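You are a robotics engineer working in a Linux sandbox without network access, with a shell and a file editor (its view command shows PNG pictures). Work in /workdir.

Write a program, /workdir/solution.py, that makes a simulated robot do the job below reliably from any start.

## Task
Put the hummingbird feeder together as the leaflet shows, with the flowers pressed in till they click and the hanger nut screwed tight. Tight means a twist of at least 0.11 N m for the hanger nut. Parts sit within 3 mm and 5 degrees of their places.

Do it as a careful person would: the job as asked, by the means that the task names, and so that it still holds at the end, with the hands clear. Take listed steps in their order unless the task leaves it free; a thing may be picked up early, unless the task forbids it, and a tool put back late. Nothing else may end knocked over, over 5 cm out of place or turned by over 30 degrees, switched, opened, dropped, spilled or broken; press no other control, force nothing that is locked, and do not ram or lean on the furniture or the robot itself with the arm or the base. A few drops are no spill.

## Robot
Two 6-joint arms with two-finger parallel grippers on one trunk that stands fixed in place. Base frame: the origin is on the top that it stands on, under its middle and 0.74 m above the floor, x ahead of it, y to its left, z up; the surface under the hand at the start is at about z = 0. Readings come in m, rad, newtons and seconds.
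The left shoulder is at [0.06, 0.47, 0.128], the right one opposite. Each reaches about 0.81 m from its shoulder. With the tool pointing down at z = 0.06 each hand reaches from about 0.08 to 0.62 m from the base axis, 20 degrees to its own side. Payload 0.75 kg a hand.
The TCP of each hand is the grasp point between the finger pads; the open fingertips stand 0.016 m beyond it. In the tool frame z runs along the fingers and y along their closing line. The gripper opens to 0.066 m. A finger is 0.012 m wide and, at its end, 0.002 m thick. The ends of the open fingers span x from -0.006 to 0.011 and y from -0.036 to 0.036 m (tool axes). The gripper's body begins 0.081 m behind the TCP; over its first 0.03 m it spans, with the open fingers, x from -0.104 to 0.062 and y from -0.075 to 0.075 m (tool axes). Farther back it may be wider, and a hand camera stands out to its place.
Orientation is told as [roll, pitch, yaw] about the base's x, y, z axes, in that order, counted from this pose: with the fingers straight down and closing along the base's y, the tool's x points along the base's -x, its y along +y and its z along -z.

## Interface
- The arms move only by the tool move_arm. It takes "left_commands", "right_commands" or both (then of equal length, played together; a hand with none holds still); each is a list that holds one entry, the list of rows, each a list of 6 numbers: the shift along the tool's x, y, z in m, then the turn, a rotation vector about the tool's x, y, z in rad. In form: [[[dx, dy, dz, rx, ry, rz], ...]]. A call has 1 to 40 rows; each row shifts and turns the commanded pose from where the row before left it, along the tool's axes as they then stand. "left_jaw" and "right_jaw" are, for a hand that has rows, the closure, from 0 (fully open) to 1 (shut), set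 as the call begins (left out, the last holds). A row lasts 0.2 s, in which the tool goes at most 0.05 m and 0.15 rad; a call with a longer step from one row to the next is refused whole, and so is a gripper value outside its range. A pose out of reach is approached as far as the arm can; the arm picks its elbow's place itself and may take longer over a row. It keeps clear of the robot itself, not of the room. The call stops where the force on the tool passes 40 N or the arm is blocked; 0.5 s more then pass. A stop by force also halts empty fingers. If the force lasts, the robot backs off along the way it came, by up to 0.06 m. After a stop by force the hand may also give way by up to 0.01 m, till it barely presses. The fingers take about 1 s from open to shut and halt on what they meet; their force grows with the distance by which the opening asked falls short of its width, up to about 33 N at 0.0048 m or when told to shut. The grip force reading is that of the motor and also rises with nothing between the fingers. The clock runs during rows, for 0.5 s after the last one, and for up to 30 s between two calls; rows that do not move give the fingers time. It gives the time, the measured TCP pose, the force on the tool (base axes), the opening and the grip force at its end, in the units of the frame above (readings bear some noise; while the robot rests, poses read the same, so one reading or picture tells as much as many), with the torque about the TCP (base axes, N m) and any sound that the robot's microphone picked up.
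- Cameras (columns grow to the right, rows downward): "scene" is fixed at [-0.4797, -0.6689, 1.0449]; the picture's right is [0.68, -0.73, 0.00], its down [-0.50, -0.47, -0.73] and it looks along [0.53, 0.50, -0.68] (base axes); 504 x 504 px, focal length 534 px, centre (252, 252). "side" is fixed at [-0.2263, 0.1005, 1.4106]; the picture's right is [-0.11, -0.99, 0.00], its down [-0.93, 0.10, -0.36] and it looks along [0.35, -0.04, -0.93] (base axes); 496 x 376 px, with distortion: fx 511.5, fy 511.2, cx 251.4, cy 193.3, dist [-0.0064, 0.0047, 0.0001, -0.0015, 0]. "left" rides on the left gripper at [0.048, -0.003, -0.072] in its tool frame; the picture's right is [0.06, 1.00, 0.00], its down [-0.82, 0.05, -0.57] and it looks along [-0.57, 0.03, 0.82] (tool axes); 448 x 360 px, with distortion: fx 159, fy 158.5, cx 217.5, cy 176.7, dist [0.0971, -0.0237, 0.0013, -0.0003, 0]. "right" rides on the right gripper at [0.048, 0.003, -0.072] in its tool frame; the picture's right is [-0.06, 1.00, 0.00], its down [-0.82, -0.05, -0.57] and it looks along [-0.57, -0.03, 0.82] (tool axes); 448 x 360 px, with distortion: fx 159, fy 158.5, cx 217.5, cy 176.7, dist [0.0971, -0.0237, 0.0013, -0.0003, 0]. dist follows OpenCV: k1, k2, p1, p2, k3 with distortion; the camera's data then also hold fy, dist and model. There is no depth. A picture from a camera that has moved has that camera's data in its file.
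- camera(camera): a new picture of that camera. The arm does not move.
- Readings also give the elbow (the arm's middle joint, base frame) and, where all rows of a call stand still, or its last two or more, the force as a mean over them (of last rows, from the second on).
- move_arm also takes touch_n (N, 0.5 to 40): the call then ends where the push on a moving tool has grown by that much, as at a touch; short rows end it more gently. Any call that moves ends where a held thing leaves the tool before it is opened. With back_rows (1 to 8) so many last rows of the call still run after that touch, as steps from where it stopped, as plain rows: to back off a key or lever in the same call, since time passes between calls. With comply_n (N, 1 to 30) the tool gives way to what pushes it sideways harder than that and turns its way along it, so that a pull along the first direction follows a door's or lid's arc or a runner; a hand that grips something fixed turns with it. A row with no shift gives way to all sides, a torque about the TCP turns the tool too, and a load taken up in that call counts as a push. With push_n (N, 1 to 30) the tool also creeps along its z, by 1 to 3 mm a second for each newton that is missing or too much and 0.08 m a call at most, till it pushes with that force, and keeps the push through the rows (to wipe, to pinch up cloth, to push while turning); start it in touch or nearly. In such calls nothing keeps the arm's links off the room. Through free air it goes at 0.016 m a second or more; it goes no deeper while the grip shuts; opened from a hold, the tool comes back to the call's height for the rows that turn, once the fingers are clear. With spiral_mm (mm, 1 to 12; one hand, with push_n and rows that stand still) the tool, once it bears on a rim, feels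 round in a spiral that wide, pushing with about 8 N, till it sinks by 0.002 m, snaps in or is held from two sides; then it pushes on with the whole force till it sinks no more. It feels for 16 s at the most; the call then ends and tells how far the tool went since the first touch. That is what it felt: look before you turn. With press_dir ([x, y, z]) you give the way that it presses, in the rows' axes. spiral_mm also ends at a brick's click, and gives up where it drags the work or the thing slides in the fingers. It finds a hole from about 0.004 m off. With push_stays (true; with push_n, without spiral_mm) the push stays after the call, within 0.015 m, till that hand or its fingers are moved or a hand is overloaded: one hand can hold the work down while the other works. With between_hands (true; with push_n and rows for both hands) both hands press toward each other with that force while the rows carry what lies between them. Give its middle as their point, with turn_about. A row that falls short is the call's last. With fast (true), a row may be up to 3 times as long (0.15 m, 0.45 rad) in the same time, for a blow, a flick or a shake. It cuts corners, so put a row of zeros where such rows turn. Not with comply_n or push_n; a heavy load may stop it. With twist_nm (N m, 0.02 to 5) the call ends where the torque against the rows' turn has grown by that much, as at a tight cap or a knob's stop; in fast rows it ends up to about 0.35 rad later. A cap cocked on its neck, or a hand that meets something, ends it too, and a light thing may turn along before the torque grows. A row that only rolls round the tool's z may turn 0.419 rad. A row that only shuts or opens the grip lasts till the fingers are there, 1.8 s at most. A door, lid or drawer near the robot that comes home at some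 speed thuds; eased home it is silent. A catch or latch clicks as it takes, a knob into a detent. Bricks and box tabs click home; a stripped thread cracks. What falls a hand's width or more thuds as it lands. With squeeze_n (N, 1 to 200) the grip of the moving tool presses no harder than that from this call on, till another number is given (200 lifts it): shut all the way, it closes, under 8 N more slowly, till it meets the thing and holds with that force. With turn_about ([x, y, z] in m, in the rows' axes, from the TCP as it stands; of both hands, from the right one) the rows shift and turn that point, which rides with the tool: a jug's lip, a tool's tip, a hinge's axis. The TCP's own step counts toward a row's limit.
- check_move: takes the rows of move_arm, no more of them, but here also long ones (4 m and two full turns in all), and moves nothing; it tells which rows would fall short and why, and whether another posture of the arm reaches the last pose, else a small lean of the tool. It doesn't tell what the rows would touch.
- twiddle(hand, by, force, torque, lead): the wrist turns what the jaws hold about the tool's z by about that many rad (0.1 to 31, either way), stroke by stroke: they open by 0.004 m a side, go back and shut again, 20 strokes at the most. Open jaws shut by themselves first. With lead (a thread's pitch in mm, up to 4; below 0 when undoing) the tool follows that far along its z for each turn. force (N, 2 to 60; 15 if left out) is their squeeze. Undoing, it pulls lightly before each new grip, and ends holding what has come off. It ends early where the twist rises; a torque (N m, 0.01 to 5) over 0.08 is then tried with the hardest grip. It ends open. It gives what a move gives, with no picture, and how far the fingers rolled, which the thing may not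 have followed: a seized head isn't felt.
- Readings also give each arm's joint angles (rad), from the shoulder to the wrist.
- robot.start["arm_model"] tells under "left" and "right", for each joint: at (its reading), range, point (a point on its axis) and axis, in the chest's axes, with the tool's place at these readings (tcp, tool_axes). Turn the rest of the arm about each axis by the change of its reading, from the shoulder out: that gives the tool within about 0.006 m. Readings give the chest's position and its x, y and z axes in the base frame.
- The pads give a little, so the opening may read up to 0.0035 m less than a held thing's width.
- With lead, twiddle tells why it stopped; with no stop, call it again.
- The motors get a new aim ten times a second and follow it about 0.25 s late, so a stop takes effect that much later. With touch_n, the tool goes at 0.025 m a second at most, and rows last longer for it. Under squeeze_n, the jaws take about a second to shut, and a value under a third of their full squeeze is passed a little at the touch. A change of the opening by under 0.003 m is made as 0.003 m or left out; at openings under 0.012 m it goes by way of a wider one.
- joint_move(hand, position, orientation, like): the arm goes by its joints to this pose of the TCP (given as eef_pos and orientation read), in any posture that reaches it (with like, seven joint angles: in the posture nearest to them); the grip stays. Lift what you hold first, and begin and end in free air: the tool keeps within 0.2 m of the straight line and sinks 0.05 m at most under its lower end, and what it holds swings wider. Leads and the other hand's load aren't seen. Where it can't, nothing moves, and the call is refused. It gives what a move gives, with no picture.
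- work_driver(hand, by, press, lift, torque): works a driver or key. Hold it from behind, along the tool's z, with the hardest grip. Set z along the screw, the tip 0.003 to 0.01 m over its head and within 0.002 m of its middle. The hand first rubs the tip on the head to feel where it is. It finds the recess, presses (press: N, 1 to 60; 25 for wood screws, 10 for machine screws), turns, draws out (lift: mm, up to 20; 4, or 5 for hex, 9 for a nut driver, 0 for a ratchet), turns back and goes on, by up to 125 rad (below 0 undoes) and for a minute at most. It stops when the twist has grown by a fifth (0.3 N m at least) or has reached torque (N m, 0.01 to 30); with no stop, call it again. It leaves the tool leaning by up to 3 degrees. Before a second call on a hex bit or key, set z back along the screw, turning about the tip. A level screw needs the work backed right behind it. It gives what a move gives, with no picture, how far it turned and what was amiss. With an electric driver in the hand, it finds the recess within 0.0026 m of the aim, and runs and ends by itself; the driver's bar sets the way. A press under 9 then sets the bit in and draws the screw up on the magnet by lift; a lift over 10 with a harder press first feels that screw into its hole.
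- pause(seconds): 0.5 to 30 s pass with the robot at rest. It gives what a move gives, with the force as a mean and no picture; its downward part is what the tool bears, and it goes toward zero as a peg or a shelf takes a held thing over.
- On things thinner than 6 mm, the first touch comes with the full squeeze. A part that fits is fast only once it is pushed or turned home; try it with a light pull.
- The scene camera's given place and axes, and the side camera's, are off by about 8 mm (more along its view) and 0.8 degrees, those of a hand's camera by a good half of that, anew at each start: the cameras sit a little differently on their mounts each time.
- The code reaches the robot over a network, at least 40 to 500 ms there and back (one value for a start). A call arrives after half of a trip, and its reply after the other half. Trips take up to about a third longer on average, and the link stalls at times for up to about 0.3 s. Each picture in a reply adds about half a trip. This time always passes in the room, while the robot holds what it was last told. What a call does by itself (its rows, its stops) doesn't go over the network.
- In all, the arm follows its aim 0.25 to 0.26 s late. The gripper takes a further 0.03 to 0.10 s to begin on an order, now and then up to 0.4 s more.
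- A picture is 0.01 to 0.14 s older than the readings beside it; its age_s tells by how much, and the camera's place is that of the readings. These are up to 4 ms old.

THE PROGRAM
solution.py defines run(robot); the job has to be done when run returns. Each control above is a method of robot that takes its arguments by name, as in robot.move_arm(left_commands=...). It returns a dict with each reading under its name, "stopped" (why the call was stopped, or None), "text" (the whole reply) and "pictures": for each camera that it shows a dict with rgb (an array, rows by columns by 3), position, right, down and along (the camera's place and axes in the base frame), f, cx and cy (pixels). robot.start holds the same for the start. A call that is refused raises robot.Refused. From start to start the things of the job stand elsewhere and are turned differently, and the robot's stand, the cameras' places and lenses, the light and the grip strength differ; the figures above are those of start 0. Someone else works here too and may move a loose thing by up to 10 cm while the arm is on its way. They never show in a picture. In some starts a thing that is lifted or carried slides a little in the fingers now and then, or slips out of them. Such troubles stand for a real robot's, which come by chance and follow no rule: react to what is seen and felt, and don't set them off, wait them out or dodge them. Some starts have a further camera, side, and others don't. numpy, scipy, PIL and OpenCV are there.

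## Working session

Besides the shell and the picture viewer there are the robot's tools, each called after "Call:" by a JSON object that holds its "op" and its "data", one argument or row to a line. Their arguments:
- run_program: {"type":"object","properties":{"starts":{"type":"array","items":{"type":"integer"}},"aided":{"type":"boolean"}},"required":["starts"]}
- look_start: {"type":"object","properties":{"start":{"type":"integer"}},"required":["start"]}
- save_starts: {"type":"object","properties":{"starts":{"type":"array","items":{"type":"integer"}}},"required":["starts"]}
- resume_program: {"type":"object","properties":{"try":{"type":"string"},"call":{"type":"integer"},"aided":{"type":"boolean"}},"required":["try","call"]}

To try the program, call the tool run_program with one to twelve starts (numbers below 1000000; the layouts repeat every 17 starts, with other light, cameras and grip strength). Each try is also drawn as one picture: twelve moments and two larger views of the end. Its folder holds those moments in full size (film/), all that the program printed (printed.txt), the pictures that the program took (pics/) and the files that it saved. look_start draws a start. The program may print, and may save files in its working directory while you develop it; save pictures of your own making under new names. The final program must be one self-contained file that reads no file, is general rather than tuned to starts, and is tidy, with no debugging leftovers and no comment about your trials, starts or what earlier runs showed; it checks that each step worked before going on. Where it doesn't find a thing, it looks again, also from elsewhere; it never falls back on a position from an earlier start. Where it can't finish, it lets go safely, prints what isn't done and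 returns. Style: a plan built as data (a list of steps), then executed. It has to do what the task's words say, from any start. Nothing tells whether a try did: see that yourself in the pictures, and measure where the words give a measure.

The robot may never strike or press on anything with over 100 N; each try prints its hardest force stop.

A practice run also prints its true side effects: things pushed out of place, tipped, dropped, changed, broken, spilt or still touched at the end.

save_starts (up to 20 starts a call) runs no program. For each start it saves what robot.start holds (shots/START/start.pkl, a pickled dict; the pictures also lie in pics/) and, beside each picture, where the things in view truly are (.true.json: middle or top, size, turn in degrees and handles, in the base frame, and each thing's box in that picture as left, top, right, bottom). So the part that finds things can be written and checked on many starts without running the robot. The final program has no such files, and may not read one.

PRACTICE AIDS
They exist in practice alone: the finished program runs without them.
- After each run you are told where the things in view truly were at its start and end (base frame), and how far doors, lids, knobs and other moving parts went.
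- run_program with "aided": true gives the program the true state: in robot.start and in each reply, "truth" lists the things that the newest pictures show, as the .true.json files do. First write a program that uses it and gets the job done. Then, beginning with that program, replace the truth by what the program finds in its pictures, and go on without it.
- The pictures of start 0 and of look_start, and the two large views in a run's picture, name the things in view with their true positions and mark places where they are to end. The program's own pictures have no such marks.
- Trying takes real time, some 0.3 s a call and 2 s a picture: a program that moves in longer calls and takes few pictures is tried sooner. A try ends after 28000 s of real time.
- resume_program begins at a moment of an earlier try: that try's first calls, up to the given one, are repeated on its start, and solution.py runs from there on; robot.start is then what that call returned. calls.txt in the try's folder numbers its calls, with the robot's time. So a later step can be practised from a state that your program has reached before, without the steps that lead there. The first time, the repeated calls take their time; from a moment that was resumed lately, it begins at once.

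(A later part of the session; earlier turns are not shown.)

View /workdir/dev/g1.png

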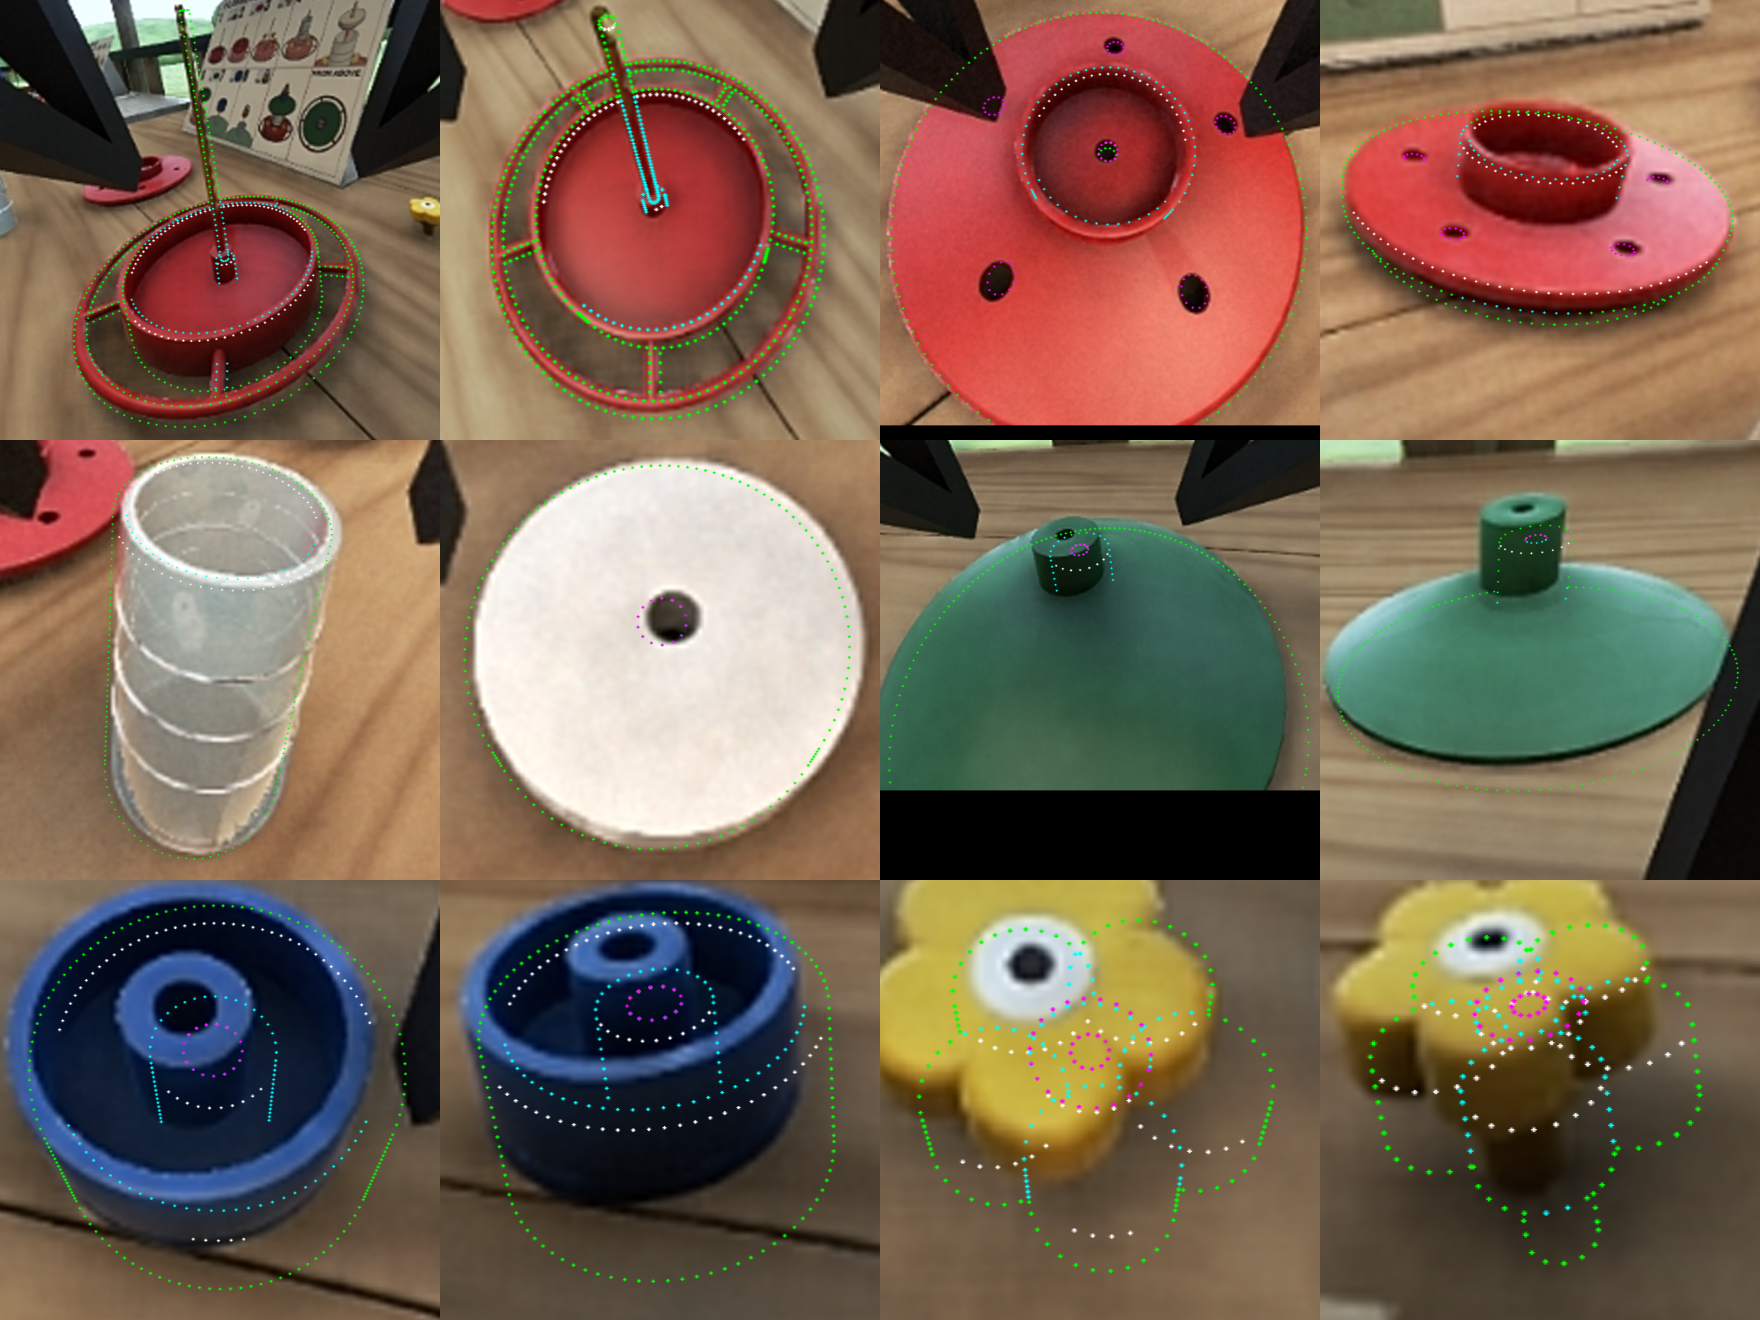

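```bash
cd /workdir; ls; ls dev dev/src runs; wc -l dev/*.py dev/src/*.py; cat dev/src/00_head.py dev/src/10_geometry.py dev/src/20_kinematics.py
```

```text
dev
pics
runs
shots
solution.py
start0
dev:
ba.py
ba0.pkl
batch.py
cam0.pkl
common.py
explib.py
g1.png
g2.png
g3.png
kfit.py
kin.py
lib.py
meas0.py
sfm.py
sfm0.pkl
src
t1.py
t2.py

dev/src:
00_head.py
10_geometry.py
20_kinematics.py
29_shapes_head.py
30_shapes_core.py
31_shapes.py
40_picture.py

runs:
002_start0
003_start0
004_start0
   39 dev/ba.py
   38 dev/batch.py
   34 dev/common.py
   34 dev/explib.py
   44 dev/kfit.py
   44 dev/kin.py
    2 dev/lib.py
   20 dev/meas0.py
   50 dev/sfm.py
    9 dev/t1.py
    8 dev/t2.py
    6 dev/src/00_head.py
   92 dev/src/10_geometry.py
   57 dev/src/20_kinematics.py
    5 dev/src/29_shapes_head.py
  102 dev/src/30_shapes_core.py
   23 dev/src/31_shapes.py
   93 dev/src/40_picture.py
  700 total
"""Assembles a hummingbird feeder with two arms and their hand cameras."""

import cv2
import numpy as np
from scipy.spatial.transform import Rotation

# ---------------------------------------------------------------- geometry

MM, DEG = 1e-3, np.pi / 180
UP = np.array([0.0, 0.0, 1.0])


def unit(v):
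    return v / np.maximum(np.linalg.norm(v, axis=-1, keepdims=True), 1e-12)


def wrap(angle, period=2 * np.pi):
    return (angle + period / 2) % period - period / 2


def heading(angle):
    return np.stack([np.cos(angle), np.sin(angle), np.zeros_like(angle)], -1)


def azimuth(v):
    return np.arctan2(v[..., 1], v[..., 0])


def turn(axis, angle):
    """Rotation(s) about the coordinate axis 0, 1 or 2."""
    angle = np.asarray(angle, float)
    i, j = (axis + 1) % 3, (axis + 2) % 3
    R = np.zeros(angle.shape + (3, 3))
    R[..., axis, axis] = 1
    R[..., i, i] = R[..., j, j] = np.cos(angle)
    R[..., j, i] = np.sin(angle)
    R[..., i, j] = -R[..., j, i]
    return R


def exp_rot(vector):
    return Rotation.from_rotvec(vector).as_matrix()


def log_rot(R):
    return Rotation.from_matrix(R).as_rotvec()


def swing(a, b):
    """The shortest rotation that takes direction a to direction b."""
    axis = np.cross(a, b)
    if np.linalg.norm(axis) < 1e-9:
        axis = np.cross(a, [0.6, 0.8, 0.0]) * 1e-9
    return exp_rot(unit(axis) * np.arctan2(np.linalg.norm(axis), a @ b))


def angle_between(a, b):
    return np.arccos(np.clip((unit(a) * unit(b)).sum(-1), -1, 1))


def pose(p=(0, 0, 0), R=np.eye(3)):
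    p, R = np.asarray(p, float), np.asarray(R, float)
    T = np.zeros(np.broadcast_shapes(p.shape[:-1], R.shape[:-2]) + (4, 4))
    T[..., :3, :3], T[..., :3, 3], T[..., 3, 3] = R, p, 1
    return T


def pos(T):
    return T[..., :3, 3]


def rot(T):
    return T[..., :3, :3]


def axis_of(T):
    return T[..., :3, 2]


def inv(T):
    R = np.swapaxes(rot(T), -1, -2)
    return pose(-(R @ pos(T)[..., None])[..., 0], R)


def apply(T, points):
    return points @ np.swapaxes(rot(T), -1, -2) + (pos(T)[..., None, :] if np.ndim(points) > 1 else pos(T))


def shifted(T, by):
    return pose(pos(T) + by, rot(T))


def twists(axes, point=None):
    """Columns (velocity at the origin, spin) for shifts along the axes, or turns about them through a point."""
    axes = np.atleast_2d(axes)
    if point is None:
        return np.c_[axes, np.zeros_like(axes)].T
    return np.c_[np.cross(point, axes), axes].T
# ---------------------------------------------------------------- arm kinematics

HANDS = ('left', 'right')
UPPER_ARM, FOREARM, HAND_LENGTH = np.array([0.05955, 0.0, 0.3]), 0.3, 0.1997
LINK_TO_TOOL = np.array([[0.0, 0, 1], [0, 1, 0], [-1, 0, 0]])
TOOL_DOWN = np.diag([-1.0, 1, -1])
JOINT_LOW = np.array([-2.6, -1.6, 0.42, -2.85, 0.12, -2.88])
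JOINT_HIGH = np.array([2.6, 1.15, 2.85, 2.85, 2.1, 2.88])


def linkage(shoulder, q):
    """Points on the six joint axes, the axes, and the tool's pose, for joint angles q."""
    q = np.moveaxis(q, -1, 0)
    waist = turn(2, q[0])
    elbow = shoulder + waist @ turn(1, q[1]) @ UPPER_ARM
    fore = waist @ turn(1, q[1] + q[2] - np.pi / 2)
    wrist = elbow + fore[..., 0] * FOREARM
    rolled = fore @ turn(0, q[3])
    R = rolled @ turn(1, q[4]) @ turn(0, q[5]) @ LINK_TO_TOOL
    base = np.broadcast_to(shoulder, elbow.shape)
    points = np.stack([base, base, elbow, wrist, wrist, wrist], -2)
    axes = np.stack([waist[..., 2], waist[..., 1], waist[..., 1], fore[..., 0], rolled[..., 1], R[..., 2]], -2)
    return points, axes, pose(wrist + R[..., 2] * HAND_LENGTH, R)


def solve_joints(shoulder, T, like=None):
    """Joint angles for tool poses (elbow up); out of reach gives a stretched elbow."""
    w = pos(T) - axis_of(T) * HAND_LENGTH - shoulder
    upper, lean = np.linalg.norm(UPPER_ARM), np.arctan2(UPPER_ARM[0], UPPER_ARM[2])
    bend = np.arccos(np.clip(((w * w).sum(-1) - upper ** 2 - FOREARM ** 2) / (2 * upper * FOREARM), -1, 1))
    q0, q2 = azimuth(w), bend + lean
    q1 = (np.arctan2(np.hypot(w[..., 0], w[..., 1]), w[..., 2]) - lean
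          - np.arctan2(FOREARM * np.sin(bend), upper + FOREARM * np.cos(bend)))
    M = np.swapaxes(turn(2, q0) @ turn(1, q1 + q2 - np.pi / 2), -1, -2) @ rot(T) @ LINK_TO_TOOL.T
    q = np.stack([q0, q1, q2, np.arctan2(M[..., 1, 0], -M[..., 2, 0]), np.arccos(np.clip(M[..., 0, 0], -1, 1)),
                  np.arctan2(M[..., 0, 1], M[..., 0, 2])], -1)
    if like is None:
        return q
    one, other = (wrap(v - like) for v in (q, q * [1, 1, 1, 1, -1, 1] + [0, 0, 0, np.pi, 0, np.pi]))
    return like + np.where((np.abs(one).sum(-1) <= np.abs(other).sum(-1))[..., None], one, other)


def gravity_torques(points, axes, T):
    """Roughly what the links' weight asks of each joint (N m)."""
    shoulder, elbow, wrist = points[0], points[2], points[3]
    weights = [(1, 8.0, shoulder + 0.7 * (elbow - shoulder)), (2, 3.2, elbow + 0.35 * (wrist - elbow)),
               (3, 4.0, elbow + 0.83 * (wrist - elbow)), (5, 7.0, apply(T, np.array([-0.012, 0, -0.115])))]
    return np.array([sum(np.cross(at - points[j], -UP * w) @ axes[j] for link, w, at in weights if link >= j) for j in range(6)])


def read_tool(reply, hand):
    return pose(reply[hand + '_eef_pos'], Rotation.from_euler('xyz', reply[hand + '_orientation']).as_matrix() @ TOOL_DOWN)


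def read_joints(reply, hand):
    mirror = 1 if hand == 'right' else -1
    return np.delete(reply[hand + '_joint angles'], 2) * [mirror, 1, 1, mirror, 1, mirror]
```

```bash
cd /workdir; cat dev/src/29_shapes_head.py dev/src/30_shapes_core.py dev/src/31_shapes.py dev/src/40_picture.py
```

```text
# ---------------------------------------------------------------- the parts

FIFTH = 2 * np.pi / 5
RED, YELLOW, GREEN, BLUE, WHITE, CLEAR, BRASS, DARK = range(1, 9)
OUTLINE, STEP, CREASE, MARK = range(4)
class Shape:
    """A part as a union of solids of revolution about its z, with flat round marks on it; sizes are in mm."""

    def __init__(self, colour, solids, marks=(), bars=()):
        self.colour = colour
        faces, corners = [], []
        for centre, profile, hue in solids:
            profile = np.array(profile, float) * MM
            first = len(faces)
            for k, a in enumerate(profile):
                faces.append((*np.multiply(centre, MM), *a, *profile[(k + 1) % len(profile)], hue))
                corners.append((first + (k - 1) % len(profile), first + k))
        faces, self.corners = np.array(faces), np.array(corners)
        self.centre, self.a, self.b, self.hue = faces[:, :2], faces[:, 2:4], faces[:, 4:6], faces[:, 6].astype(int)
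        self.length = np.linalg.norm(self.b - self.a, axis=1)
        self.run = unit(self.b - self.a)
        self.normal = self.run[:, ::-1] * [1, -1]
        self.marks = np.array(marks, float).reshape(-1, 4) * MM
        self.bars = np.array(bars, float).reshape(-1, 7) * MM
        self.radius = (np.linalg.norm(self.centre, axis=1) + self.a[:, 0]).max()
        self.height = self.a[:, 1].max()

    def cast(self, eye, rays):
        """Distance along each unit ray from the eye to the surface (inf for a miss)."""
        o = eye[:2] - self.centre
        nr, nz = self.normal.T
        h, dz = (self.normal * self.a).sum(1) - nz * eye[2], rays[:, 2:]
        A = nr ** 2 * (1 - dz ** 2) - (nz * dz) ** 2
        B = nr ** 2 * (rays[:, :2] @ o.T) + h * nz * dz
        D = B * B - A * (nr ** 2 * (o ** 2).sum(1) - h * h)
        root = np.sqrt(np.maximum(D, 0))
        A = np.where(np.abs(A) < 1e-12, 1e-12, A)
        best = np.full(len(rays), np.inf)
        for t in ((-B - root) / A, (-B + root) / A):
            r = np.hypot(o[:, 0] + t * rays[:, :1], o[:, 1] + t * rays[:, 1:2]) - self.a[:, 0]
            z = eye[2] + t * dz - self.a[:, 1]
            along = r * self.run[:, 0] + z * self.run[:, 1]
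            hit = (t > 0) & (along >= 0) & (along <= self.length) & (np.abs(r * nr + z * nz) < 2e-5)
            best = np.minimum(best, np.where(hit, t, np.inf).min(1))
        return best

    def edges(self, eye, focal):
        """Edge points in view from the eye: place, outward direction, kind, hue and the feature each belongs to."""
        pixel = np.linalg.norm(eye - [0, 0, min(self.height / 2, 0.03)]) / focal
        spacing = max(2 * pixel, self.radius / 22)
        found = []

        def circle(centre, r, z):
            count = int(np.clip(2 * np.pi * r / spacing, 12, 140))
            out = heading(np.arange(count) * 2 * np.pi / count)
            return np.r_[centre, z] + out * r, out

        def add(P, tangent, hint, kind, hue, feature):
            side = unit(np.cross(tangent, P - eye))
            side *= np.where((side * hint).sum(1) < 0, -1, 1)[:, None]
            found.append(np.c_[P, side, np.broadcast_to(kind, len(P)), np.tile([hue, feature], (len(P), 1))])

        for i, j in self.corners:
            (r, z), n, m = self.a[j], self.normal[i], self.normal[j]
            if r == 0 or n[0] * m[1] - n[1] * m[0] <= 0:
                continue
            P, out = circle(self.centre[j], r, z)
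            front = [((out * v[0] + UP * v[1]) * unit(eye - P)).sum(1) for v in (n, m)]
            contour = (front[0] > 0) != (front[1] > 0)
            keep = contour | ((np.minimum(*front) > 0.25) & (n @ m < 0.3))
            add(P[keep], np.cross(UP, out[keep]), (out * (n + m)[0] + UP * (n + m)[1])[keep],
                np.where(contour, STEP, CREASE)[keep], self.hue[j], j)
        for j in np.nonzero((self.normal[:, 0] > 0.05) & (self.length > 2 * pixel))[0]:
            o, (nr, nz) = eye[:2] - self.centre[j], self.normal[j]
            cosine = (nr * self.a[j, 0] - nz * (eye[2] - self.a[j, 1])) / (nr * np.linalg.norm(o) + 1e-9)
            count = int(self.length[j] / spacing) + 1
            rz = self.a[j] + np.outer((np.arange(count) + 0.5) / count, self.b[j] - self.a[j])
            for sign in (-1, 1) if abs(cosine) < 1 else ():
                out = heading(azimuth(o) + sign * np.arccos(cosine))
                add(np.r_[self.centre[j], 0] + rz[:, :1] * out + rz[:, 1:] * UP, self.run[j, 0] * out + self.run[j, 1] * UP,
                    nr * out + nz * UP, STEP, self.hue[j], 100 + j)
        for k, (x, y, z, r) in enumerate(self.marks):
            P, out = circle((x, y), r, z)
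            if eye[2] > z and r > 1.2 * pixel:
                add(P, np.cross(UP, out), out, MARK, 0, 200 + k)
        for k, bar in enumerate(self.bars):
            P = np.linspace(bar[:3], bar[3:6], 5)
            side = unit(np.cross(bar[3:6] - bar[:3], P - eye))
            for sign in (-1, 1):
                add(P + sign * side * bar[6], bar[3:6] - bar[:3], sign * side, STEP, 0, 300 + k)
        found = np.concatenate(found)
        P, side, (kind, hue, feature) = found[:, :3], found[:, 3:6], found[:, 6:].T.astype(int)
        depth = np.linalg.norm(P - eye, axis=1)
        near, far = (self.cast(eye, unit(P + side * (depth * px / focal)[:, None] - eye)) for px in (0.3, 2.0))
        seen = (near > depth - 1.5 * MM) & (far > depth - 3 * MM - 3 * pixel)
        kind = np.where((kind == STEP) & np.isinf(far), OUTLINE, kind)
        return P[seen], side[seen], kind[seen], hue[seen], feature[seen]


def hoop(radius, z, thickness):
    """Profile of a round wire bent to a ring."""
    steps = (np.arange(12) + 0.5) * np.pi / 6
    return np.c_[radius + 1.02 * thickness * np.cos(steps), z + 1.02 * thickness * np.sin(steps)]


def fivefold(radius, phase=0.0):
    return [radius * heading(phase + k * FIFTH)[:2] for k in range(5)]
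MIDDLE = (0, 0)
SHAPES = {
    'basin': Shape(RED, [
        (MIDDLE, [(0, 0), (66, 0), (66, 30), (62, 30), (62, 4), (6.5, 4), (6.5, 24), (0, 24)], RED),
        (MIDDLE, hoop(90, 20, 3), RED),
        (MIDDLE, [(0, 24), (2.75, 24), (2.75, 195), (0, 195)], BRASS)],
        bars=[(*a, 20, *b, 20, 2.5) for a, b in zip(fivefold(70), fivefold(84))]),
    'cover': Shape(RED, [
        (MIDDLE, [(3.5, 8), (58, 8), (58, 0), (61.5, 0), (61.5, 8), (69, 8), (69, 14), (28.5, 14), (28.5, 27), (25.5, 27),
                  (25.5, 14), (3.5, 14)], RED)],
        marks=[(*c, 14, 3.8) for c in fivefold(47.5)] + [(0, 0, 14, 3.5)]),
    'tube': Shape(CLEAR, [(MIDDLE, [(22, 0), (25, 0), (25, 85), (22, 85)], CLEAR)]),
    'stopper': Shape(WHITE, [(MIDDLE, [(3.5, 0), (21.5, 0), (21.5, 9), (27, 9), (27, 17), (3.5, 17)], WHITE)],
                     marks=[(0, 0, 17, 3.5)]),
    'shade': Shape(GREEN, [(MIDDLE, [(3.5, 15), (12, 15), (75, 0), (75, 2.5), (12, 23), (12, 41), (3.5, 41)], GREEN)],
                   marks=[(0, 0, 41, 3.5)]),
    'moat': Shape(BLUE, [(MIDDLE, [(3.5, 0), (22, 0), (22, 22), (19, 22), (19, 3), (7.5, 3), (7.5, 22), (3.5, 22)], BLUE)],
                  marks=[(0, 0, 22, 3.5)]),
    'flower': Shape(YELLOW, [(c, [(0, 16), (5.8, 16), (5.8, 24), (0, 24)], YELLOW) for c in fivefold(8.2)] + [
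        (MIDDLE, [(0, 0), (3.3, 0), (3.3, 16), (4.7, 16), (4.7, 24.2), (0, 24.2)], YELLOW)],
        marks=[(0, 0, 25, 1.5), (0, 0, 25, 4.7)]),
    'nut': Shape(BRASS, [(MIDDLE, [(0, 0), (14, 0), (14, 15), (10, 19), (0, 19)], BRASS)]),
}
# ---------------------------------------------------------------- pictures

def ramp(x, low, high):
    return np.clip((x - low) / (high - low), 0, 1)


def sample(image, uv):
    flat = np.ascontiguousarray(uv, np.float32).reshape(-1, uv.shape[-2], 2)
    out = cv2.remap(image, flat, None, cv2.INTER_LINEAR, borderMode=cv2.BORDER_REPLICATE)
    return out.reshape(uv.shape[:-1] + image.shape[2:])


class Picture:
    """A camera's picture, with its lens and a map for each part colour, judged against the table's own colour."""

    def __init__(self, data):
        self.rgb = data['rgb'].astype(np.float32)
        self.size = np.array(self.rgb.shape[1::-1])
        self.focal = np.array([data['f'], data.get('fy', data['f'])], float)
        self.centre = np.array([data['cx'], data['cy']], float)
        self.dist = np.array(data.get('dist', np.zeros(5)), float)
        axes = Rotation.from_matrix(np.array([data['right'], data['down'], data['along']]).T)
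        self.told = pose(data['position'], axes.as_matrix())
        self.blocked = np.zeros(self.rgb.shape[:2], np.float32)
        self.maps = {}

    def project(self, X):
        """Pixels of points in the camera's frame; those outside the lens's field land far off."""
        x, y = (X[..., k] / np.maximum(X[..., 2], 1e-6) for k in (0, 1))
        r2 = np.minimum(x * x + y * y, 3.6)
        k1, k2, p1, p2, k3 = self.dist
        gain = 1 + r2 * (k1 + r2 * (k2 + r2 * k3))
        x, y = np.clip(x, -9, 9), np.clip(y, -9, 9)
        bent = np.stack([x * gain + 2 * p1 * x * y + p2 * (r2 + 2 * x * x), y * gain + p1 * (r2 + 2 * y * y) + 2 * p2 * x * y], -1)
        return bent * self.focal + self.centre

    def rays(self, uv):
        uv = np.asarray(uv, float)
        flat = np.concatenate([(uv - self.centre) / self.focal, np.ones(uv.shape[:-1] + (1,))], -1)
        for _ in range(10):
            flat[..., :2] += 0.85 * (uv - self.project(flat)) / self.focal
        return unit(flat)

    def inside(self, uv, margin=2):
        return ((uv >= margin) & (uv <= self.size - 1 - margin)).all(-1)

    def free(self, uv, margin=2):
        return self.inside(uv, margin) & (sample(self.blocked, uv) < 0.3)

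    def classify(self, wood):
        """Builds the colour maps; wood is the table's colour in this picture."""
        soft = cv2.GaussianBlur(self.rgb, (0, 0), 0.6)
        r, g, b = np.moveaxis(np.log(soft * (np.mean(wood) / wood) + 0.07 * np.mean(wood)), -1, 0).astype(np.float32)
        warm, gold = r - g, g - b
        light = np.log(soft.mean(-1) / np.mean(wood) + 0.02).astype(np.float32)
        self.warm, self.gold, self.light = warm, gold, light
        lit = ramp(light, -2.2, -1.5)
        self.maps = {
            RED: ramp(warm, 0.12, 0.5) * ramp(warm - gold, 0.1, 0.5) * lit,
            YELLOW: ramp(gold, 0.12, 0.5) * ramp(gold - warm, 0.05, 0.4) * lit,
            BRASS: ramp(gold, 0.08, 0.38) * ramp(gold + 0.5 * warm, 0.05, 0.3) * ramp(gold - 0.3 * warm, 0.0, 0.15) * lit,
            GREEN: ramp(-warm, 0.2, 0.45) * ramp(gold - 0.6 * warm, -0.02, 0.18) * lit,
            BLUE: ramp(-warm, 0.2, 0.45) * ramp(-gold, 0.35, 0.65),
            WHITE: ramp(-gold - warm, 0.15, 0.4) * ramp(light, -0.35, 0.1) * ramp(warm, -0.6, -0.45),
            CLEAR: ramp(-gold - warm, 0.05, 0.35) * ramp(light, -0.45, -0.05) * ramp(warm, -0.6, -0.45),
            DARK: ramp(-light, 0.3, 1.0),
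        }

    def find_edges(self, uv, normal, kind, hue, reach):
        """How far along each normal the picture's edge lies, and how clear it is (0 where none is found)."""
        steps = np.arange(-2 * reach - 6, 2 * reach + 6.5) / 2
        line = uv[:, None] + normal[:, None] * steps[:, None]
        side = normal[:, None, ::-1] * [0.8, -0.8]
        colour = (sample(self.rgb, line) + sample(self.rgb, line + side) + sample(self.rgb, line - side)) / 3
        slope = colour[:, 2:] - colour[:, :-2]
        strength = np.linalg.norm(slope, axis=-1)[:, 3:-3]
        level = np.linalg.norm(colour[:, 4:-4], axis=-1) + 40
        inner, outer = np.zeros((2,) + strength.shape)
        for h in np.unique(hue):
            score = sample(self.maps[h], line[hue == h])
            inner[hue == h] = np.maximum.reduce([score[:, :-8], score[:, 1:-7], score[:, 2:-6]])
            outer[hue == h] = np.minimum(score[:, 7:-1], score[:, 8:])
        gate = np.select([kind[:, None] == OUTLINE, kind[:, None] == MARK],
                         [ramp(inner - outer, 0.1, 0.6), (slope.sum(-1)[:, 3:-3] > 0) * ramp(outer, 0.05, 0.4)],
                         ramp(np.minimum(inner, outer), 0.15, 0.5))
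        steps = steps[5:-5]
        peak = (strength[:, 1:-1] >= strength[:, :-2]) & (strength[:, 1:-1] > strength[:, 2:])
        merit = (gate * ramp(strength / level, 0.015, 0.14) * (1 + strength / level))[:, 1:-1] * peak
        best = np.argmax(merit * np.exp(-0.5 * (steps / (0.6 * reach + 0.5)) ** 2), 1)
        rows = np.arange(len(uv))
        before, at, after = (strength[rows, best + k] for k in range(3))
        offset = steps[best] + np.clip(0.25 * (before - after) / np.minimum(before - 2 * at + after, -1e-6), -0.25, 0.25)
        return offset, np.minimum(merit[rows, best], 1) * self.free(uv + normal * offset[:, None])
```

```bash
cd /workdir; cat dev/common.py dev/lib.py dev/batch.py dev/explib.py dev/kin.py
```

```text
import pickle, json, glob, numpy as np, cv2
def load(s):
    return pickle.load(open(f'/workdir/shots/{s}/start.pkl','rb'))
def truth(s):
    out=[]
    for f in sorted(glob.glob(f'/workdir/shots/{s}/pics/*.true.json')):
        for t in json.load(open(f))['things']:
            if not any(o['name']==t['name'] and o['centre']==t['centre'] for o in out): out.append(t)
    return out
def save(name, rgb, k=1, interp=cv2.INTER_CUBIC):
    if k!=1: rgb=cv2.resize(rgb,None,fx=k,fy=k,interpolation=interp)
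    cv2.imwrite(name, rgb[...,::-1] if rgb.ndim==3 else rgb)
def grid(ims, cols):
    h=max(i.shape[0] for i in ims); w=max(i.shape[1] for i in ims)
    rows=(len(ims)+cols-1)//cols
    G=np.zeros((rows*h,cols*w,3),np.uint8)
    for n,i in enumerate(ims):
        if i.ndim==2: i=np.dstack([i]*3)
        G[n//cols*h:n//cols*h+i.shape[0], n%cols*w:n%cols*w+i.shape[1]]=i
    return G
from scipy.spatial.transform import Rotation as Rot
np.set_printoptions(precision=4,suppress=True,linewidth=200)
def shots(run):
    """list of (tag, hand, picture, last readings)"""
    L=pickle.load(open(f'/workdir/runs/{run}/log.pkl','rb')); out=[]; last=None
    for l in L:
        if l[0]=='cmd': continue
        if isinstance(l[2],str) and l[2]=='camera':
            for c,p in l[4]['pictures'].items(): out.append((l[0],c,p,last))
        else: last=l[4]
    return out
def Kd(p): return np.array([[p['f'],0,p['cx']],[0,p.get('fy',p['f']),p['cy']],[0,0,1]]), np.array(p.get('dist',np.zeros(5)),float)
def camR(p):
    U,_,V=np.linalg.svd(np.array([p['right'],p['down'],p['along']]).T); return U@V
import glob as _g
for _f in sorted(_g.glob('/workdir/dev/src/*.py')): exec(compile(open(_f).read(),_f,'exec'))
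from common import *
exec(open('lib.py').read())
import sys, meas0
SH={'left':np.array([.06,.47,.128]),'right':np.array([.06,-.47,.128])}
S=meas0.S; n=len(S)
mount={}
for h in SH:
    M=np.array([inv(read_tool(s[3],h))@Picture(s[2]).told for s in S if s[1]==h]); mount[h]=pose(np.median(pos(M),0),Rotation.from_matrix(rot(M)).mean().as_matrix())
masks={}
for h in SH:
    g=np.array([cv2.GaussianBlur(s[2]['rgb'].max(2),(5,5),0) for s in S if s[1]==h]); masks[h]=cv2.dilate((np.percentile(g,75,axis=0)<70).astype(np.uint8),np.ones((7,7))).astype(np.float32)
PIC=[];Q=[]
for s in S:
    P=Picture(s[2]); h=s[1]; P.blocked=masks[h]; t=P.rgb[:110].reshape(-1,3); ok=(t.max(1)>60)&(t[:,0]>1.1*t[:,1])&(t[:,0]<1.6*t[:,1])&(t[:,1]>1.15*t[:,2])&(t[:,1]<1.8*t[:,2]); P.classify(np.median(t[ok],0)); PIC.append(P)
    q=read_joints(s[3],h); q2=solve_joints(SH[h],P.told@inv(mount[h]),q); Q.append(q2 if q[2]>0.4 else q)
NAME={'feeder basin':'basin','feeder cover':'cover','nectar tube':'tube','tube stopper':'stopper','rain shade':'shade','ant moat':'moat','feeding flower':'flower'}
OB=[[NAME[t['name']],np.array([*t['centre'][:2],0.0]),t['yaw']*DEG+{'feeder basin':36,'feeder cover':18}.get(t['name'],0)*DEG] for t in truth(0) if t['name'] in NAME]
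C0={'left':[28.2,-12.4,3.8,-71.7,12.3,-6.1,-4.4,1.6,1.2,3.5,2.2,-6.2],'right':[-24.5,-18,5.5,95.4,-18.3,.7,-2.6,-1.8,-4.1,6,3.2,.8]}
def kin(h,q,c):
    T=linkage(SH[h],q+c[:6])[2]; return T@pose(c[6:9],exp_rot(c[9:12]))@mount[h]
if __name__=='__main__':
    CAM=[meas0.T[i] if meas0.cnt[i]>50 else kin(S[i][1],Q[i],np.array(C0[S[i][1]])*1e-3) for i in range(n)]
    pickle.dump(CAM,open('cam0.pkl','wb'))
def overlay(i,cam,obs,k=3,box=None):
    P=PIC[i]; im=cv2.resize(P.rgb.astype(np.uint8),None,fx=k,fy=k,interpolation=cv2.INTER_CUBIC); c=None
    for name,p,yaw in obs:
        T=inv(cam)@pose(p,turn(2,yaw))
        if pos(T)[2]<0.02: continue
        X,side,kind,hue,f=SHAPES[name].edges(pos(inv(T)),159); u=P.project(apply(T,X))
        for v,kd in zip(u,kind):
            if abs(v).max()<999: cv2.circle(im,(int(((v[0]+.5)*k-.5)*16),int(((v[1]+.5)*k-.5)*16)),18,[(0,255,0),(0,255,255),(255,255,255),(255,0,255)][kd],-1,cv2.LINE_AA,4)
    if box is not None:
        u=np.clip(u,0,[447,359]); c=((u.min(0)+u.max(0))/2*k).astype(int); w=int((np.ptp(u,axis=0).max()/2+6)*k); im=cv2.copyMakeBorder(im,w,w,w,w,0)[c[1]:c[1]+2*w,c[0]:c[0]+2*w]; im=cv2.resize(im,(box,box),interpolation=cv2.INTER_AREA)
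    return im[::-1,::-1]
if __name__=='__main__':
    g=lambda i,j,k=6: overlay(i,CAM[i],[OB[j]],k,440)
    print([(j,o[0],o[1]) for j,o in enumerate(OB)])
    save('g1.png',grid([g(30,0,3),g(27,0,3),g(8,1,3),g(12,1),g(14,2),g(12,3),g(26,4,3),g(15,4),g(21,5),g(23,5),g(15,10),g(17,10)],4))
import numpy as np, pickle, time, cv2
from scipy.spatial.transform import Rotation as Rot
R0 = np.diag([-1.0, 1.0, -1.0])
def rpy(r, p, y): return Rot.from_euler('xyz', [r, p, y]).as_matrix() @ R0
def to_rpy(R): return Rot.from_matrix(R @ R0).as_euler('xyz')
def rv(v): return Rot.from_rotvec(v).as_matrix()
def lg(R): return Rot.from_matrix(R).as_rotvec()
LOG = []
class Arm:
    def __init__(s, robot, hand):
        s.robot, s.hand = robot, hand
        s.take(robot.start); s.cp, s.cR = s.p.copy(), s.R.copy()
    def take(s, r):
        s.r = r
        s.p = np.array(r[s.hand + '_eef_pos']); s.R = rpy(*r[s.hand + '_orientation'])
    def rows(s, p, R, step=0.04, turn=0.13, p0=None, R0_=None):
        p0 = s.cp if p0 is None else p0; Ra = s.cR if R0_ is None else R0_
        w = lg(Ra.T @ R); n = int(max(1, np.ceil(np.linalg.norm(p - p0) / step), np.ceil(np.linalg.norm(w) / turn)))
        return [list(map(float, np.r_[(Ra @ rv(w * i / n)).T @ (p - p0) / n, w / n])) for i in range(n)]
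    def send(s, rows, jaw=None, tag='', **kw):
        a = {s.hand + '_commands': [rows]}
        if jaw is not None: a[s.hand + '_jaw'] = jaw
        r = s.robot.move_arm(**a, **kw); s.take(r); LOG.append((tag, s.hand, a, kw, r)); return r
    def go(s, p, R, jaw=None, step=0.04, turn=0.13, tag='', **kw):
        p = np.array(p, float)
        rows = s.rows(p, R, step, turn)
        for i in range(0, len(rows), 40): r = s.send(rows[i:i + 40], jaw, tag, **kw)
        s.cp, s.cR = p, R
        print(tag, s.hand, 't', r['time'], 'err mm', np.round((s.p - p) * 1e3, 1), 'deg', np.round(np.degrees(lg(s.R @ R.T)), 1), 'F', r[s.hand + '_force'], 'w', r[s.hand + '_grip_width'], r['stopped'], list(r.get('pictures', {})))
        return r
    def shot(s, tag='', cam=None):
        r = s.robot.camera(camera=cam or s.hand); LOG.append((tag, s.hand, 'camera', {}, r)); return r
def dump():
    pickle.dump(LOG, open('log.pkl', 'wb'))
SH = {'left': np.array([0.06, 0.47, 0.128]), 'right': np.array([0.06, -0.47, 0.128])}
RT = np.array([[0, 0, 1.0], [0, 1, 0], [-1, 0, 0]])
def Rx(a): c, s = np.cos(a), np.sin(a); return np.array([[1, 0, 0], [0, c, -s], [0, s, c]])
def Ry(a): c, s = np.cos(a), np.sin(a); return np.array([[c, 0, s], [0, 1, 0], [-s, 0, c]])
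def Rz(a): c, s = np.cos(a), np.sin(a); return np.array([[c, -s, 0], [s, c, 0], [0, 0, 1]])
UP = np.array([0.05955, 0, 0.3]); FORE = 0.3; HAND = 0.1997
def fk(h, a):
    A = Rz(a[0]); e = SH[h] + A @ Ry(a[1]) @ UP
    F = A @ Ry(a[1] + a[2] - np.pi / 2); w = e + F[:, 0] * FORE
    R = F @ Rx(a[3]) @ Ry(a[4]) @ Rx(a[5]) @ RT
    return w + R[:, 2] * HAND, R
def canon(h, q):
    s = 1 if h == 'right' else -1
    return np.array([s * q[0], q[1], q[3], s * q[4], q[5], s * q[6]])
def ik(h, p, R, like=None):
    w = p - R[:, 2] * HAND - SH[h]; a0 = np.arctan2(w[1], w[0]); r = np.hypot(w[0], w[1]); d = np.linalg.norm(w)
    L = np.linalg.norm(UP); off = np.arctan2(UP[0], UP[2])
    c = (d * d - L * L - FORE ** 2) / (2 * L * FORE)
    if abs(c) > 1: return None
    b = np.arccos(c); a1 = np.arctan2(r, w[2]) - np.arctan2(FORE * np.sin(b), L + FORE * np.cos(b)) - off; a2 = b + off
    M = (Rz(a0) @ Ry(a1 + a2 - np.pi / 2)).T @ R @ RT.T
    a4 = np.arccos(np.clip(M[0, 0], -1, 1)); a3 = np.arctan2(M[1, 0], -M[2, 0]); a5 = np.arctan2(M[0, 1], M[0, 2])
    a = np.array([a0, a1, a2, a3, a4, a5])
    if like is not None:
        b = np.array([a0, a1, a2, a3 + np.pi, -a4, a5 + np.pi])
        for v in (a, b): v[[3, 5]] = like[[3, 5]] + (v[[3, 5]] - like[[3, 5]] + np.pi) % (2 * np.pi) - np.pi
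        if np.abs(b - like).sum() < np.abs(a - like).sum(): a = b
    return a
def jgo(A, a, tag='', jaw=None, speed=1.0):
    a0 = getattr(A, 'ca', None)
    if a0 is None: a0 = ik(A.hand, A.cp, A.cR, canon(A.hand, A.r[A.hand + '_joint angles']))
    n = 1
    while True:
        P = [fk(A.hand, a0 + (a - a0) * i / n) for i in range(n + 1)]
        rows = [np.r_[P[i][1].T @ (P[i + 1][0] - P[i][0]), lg(P[i][1].T @ P[i + 1][1])] for i in range(n)]
        if max(np.linalg.norm(r[:3]) for r in rows) < 0.045 * speed and max(np.linalg.norm(r[3:]) for r in rows) < 0.14 * speed and np.abs(a - a0).max() / n < 0.2: break
        n += 1
    rows = [list(map(float, r)) for r in rows]
    for i in range(0, n, 40): r = A.send(rows[i:i + 40], jaw, tag)
    A.ca = a.copy(); A.cp, A.cR = P[-1]
    m = ik(A.hand, A.p, A.R, a)
    LOG.append(('cmd', A.hand, a.copy(), m, r))
    print(tag, A.hand, r['time'], 'dq', np.round((m - a) * 1e3, 1), r['stopped'], [k for k in r if 'reach' in k])
    return r
```

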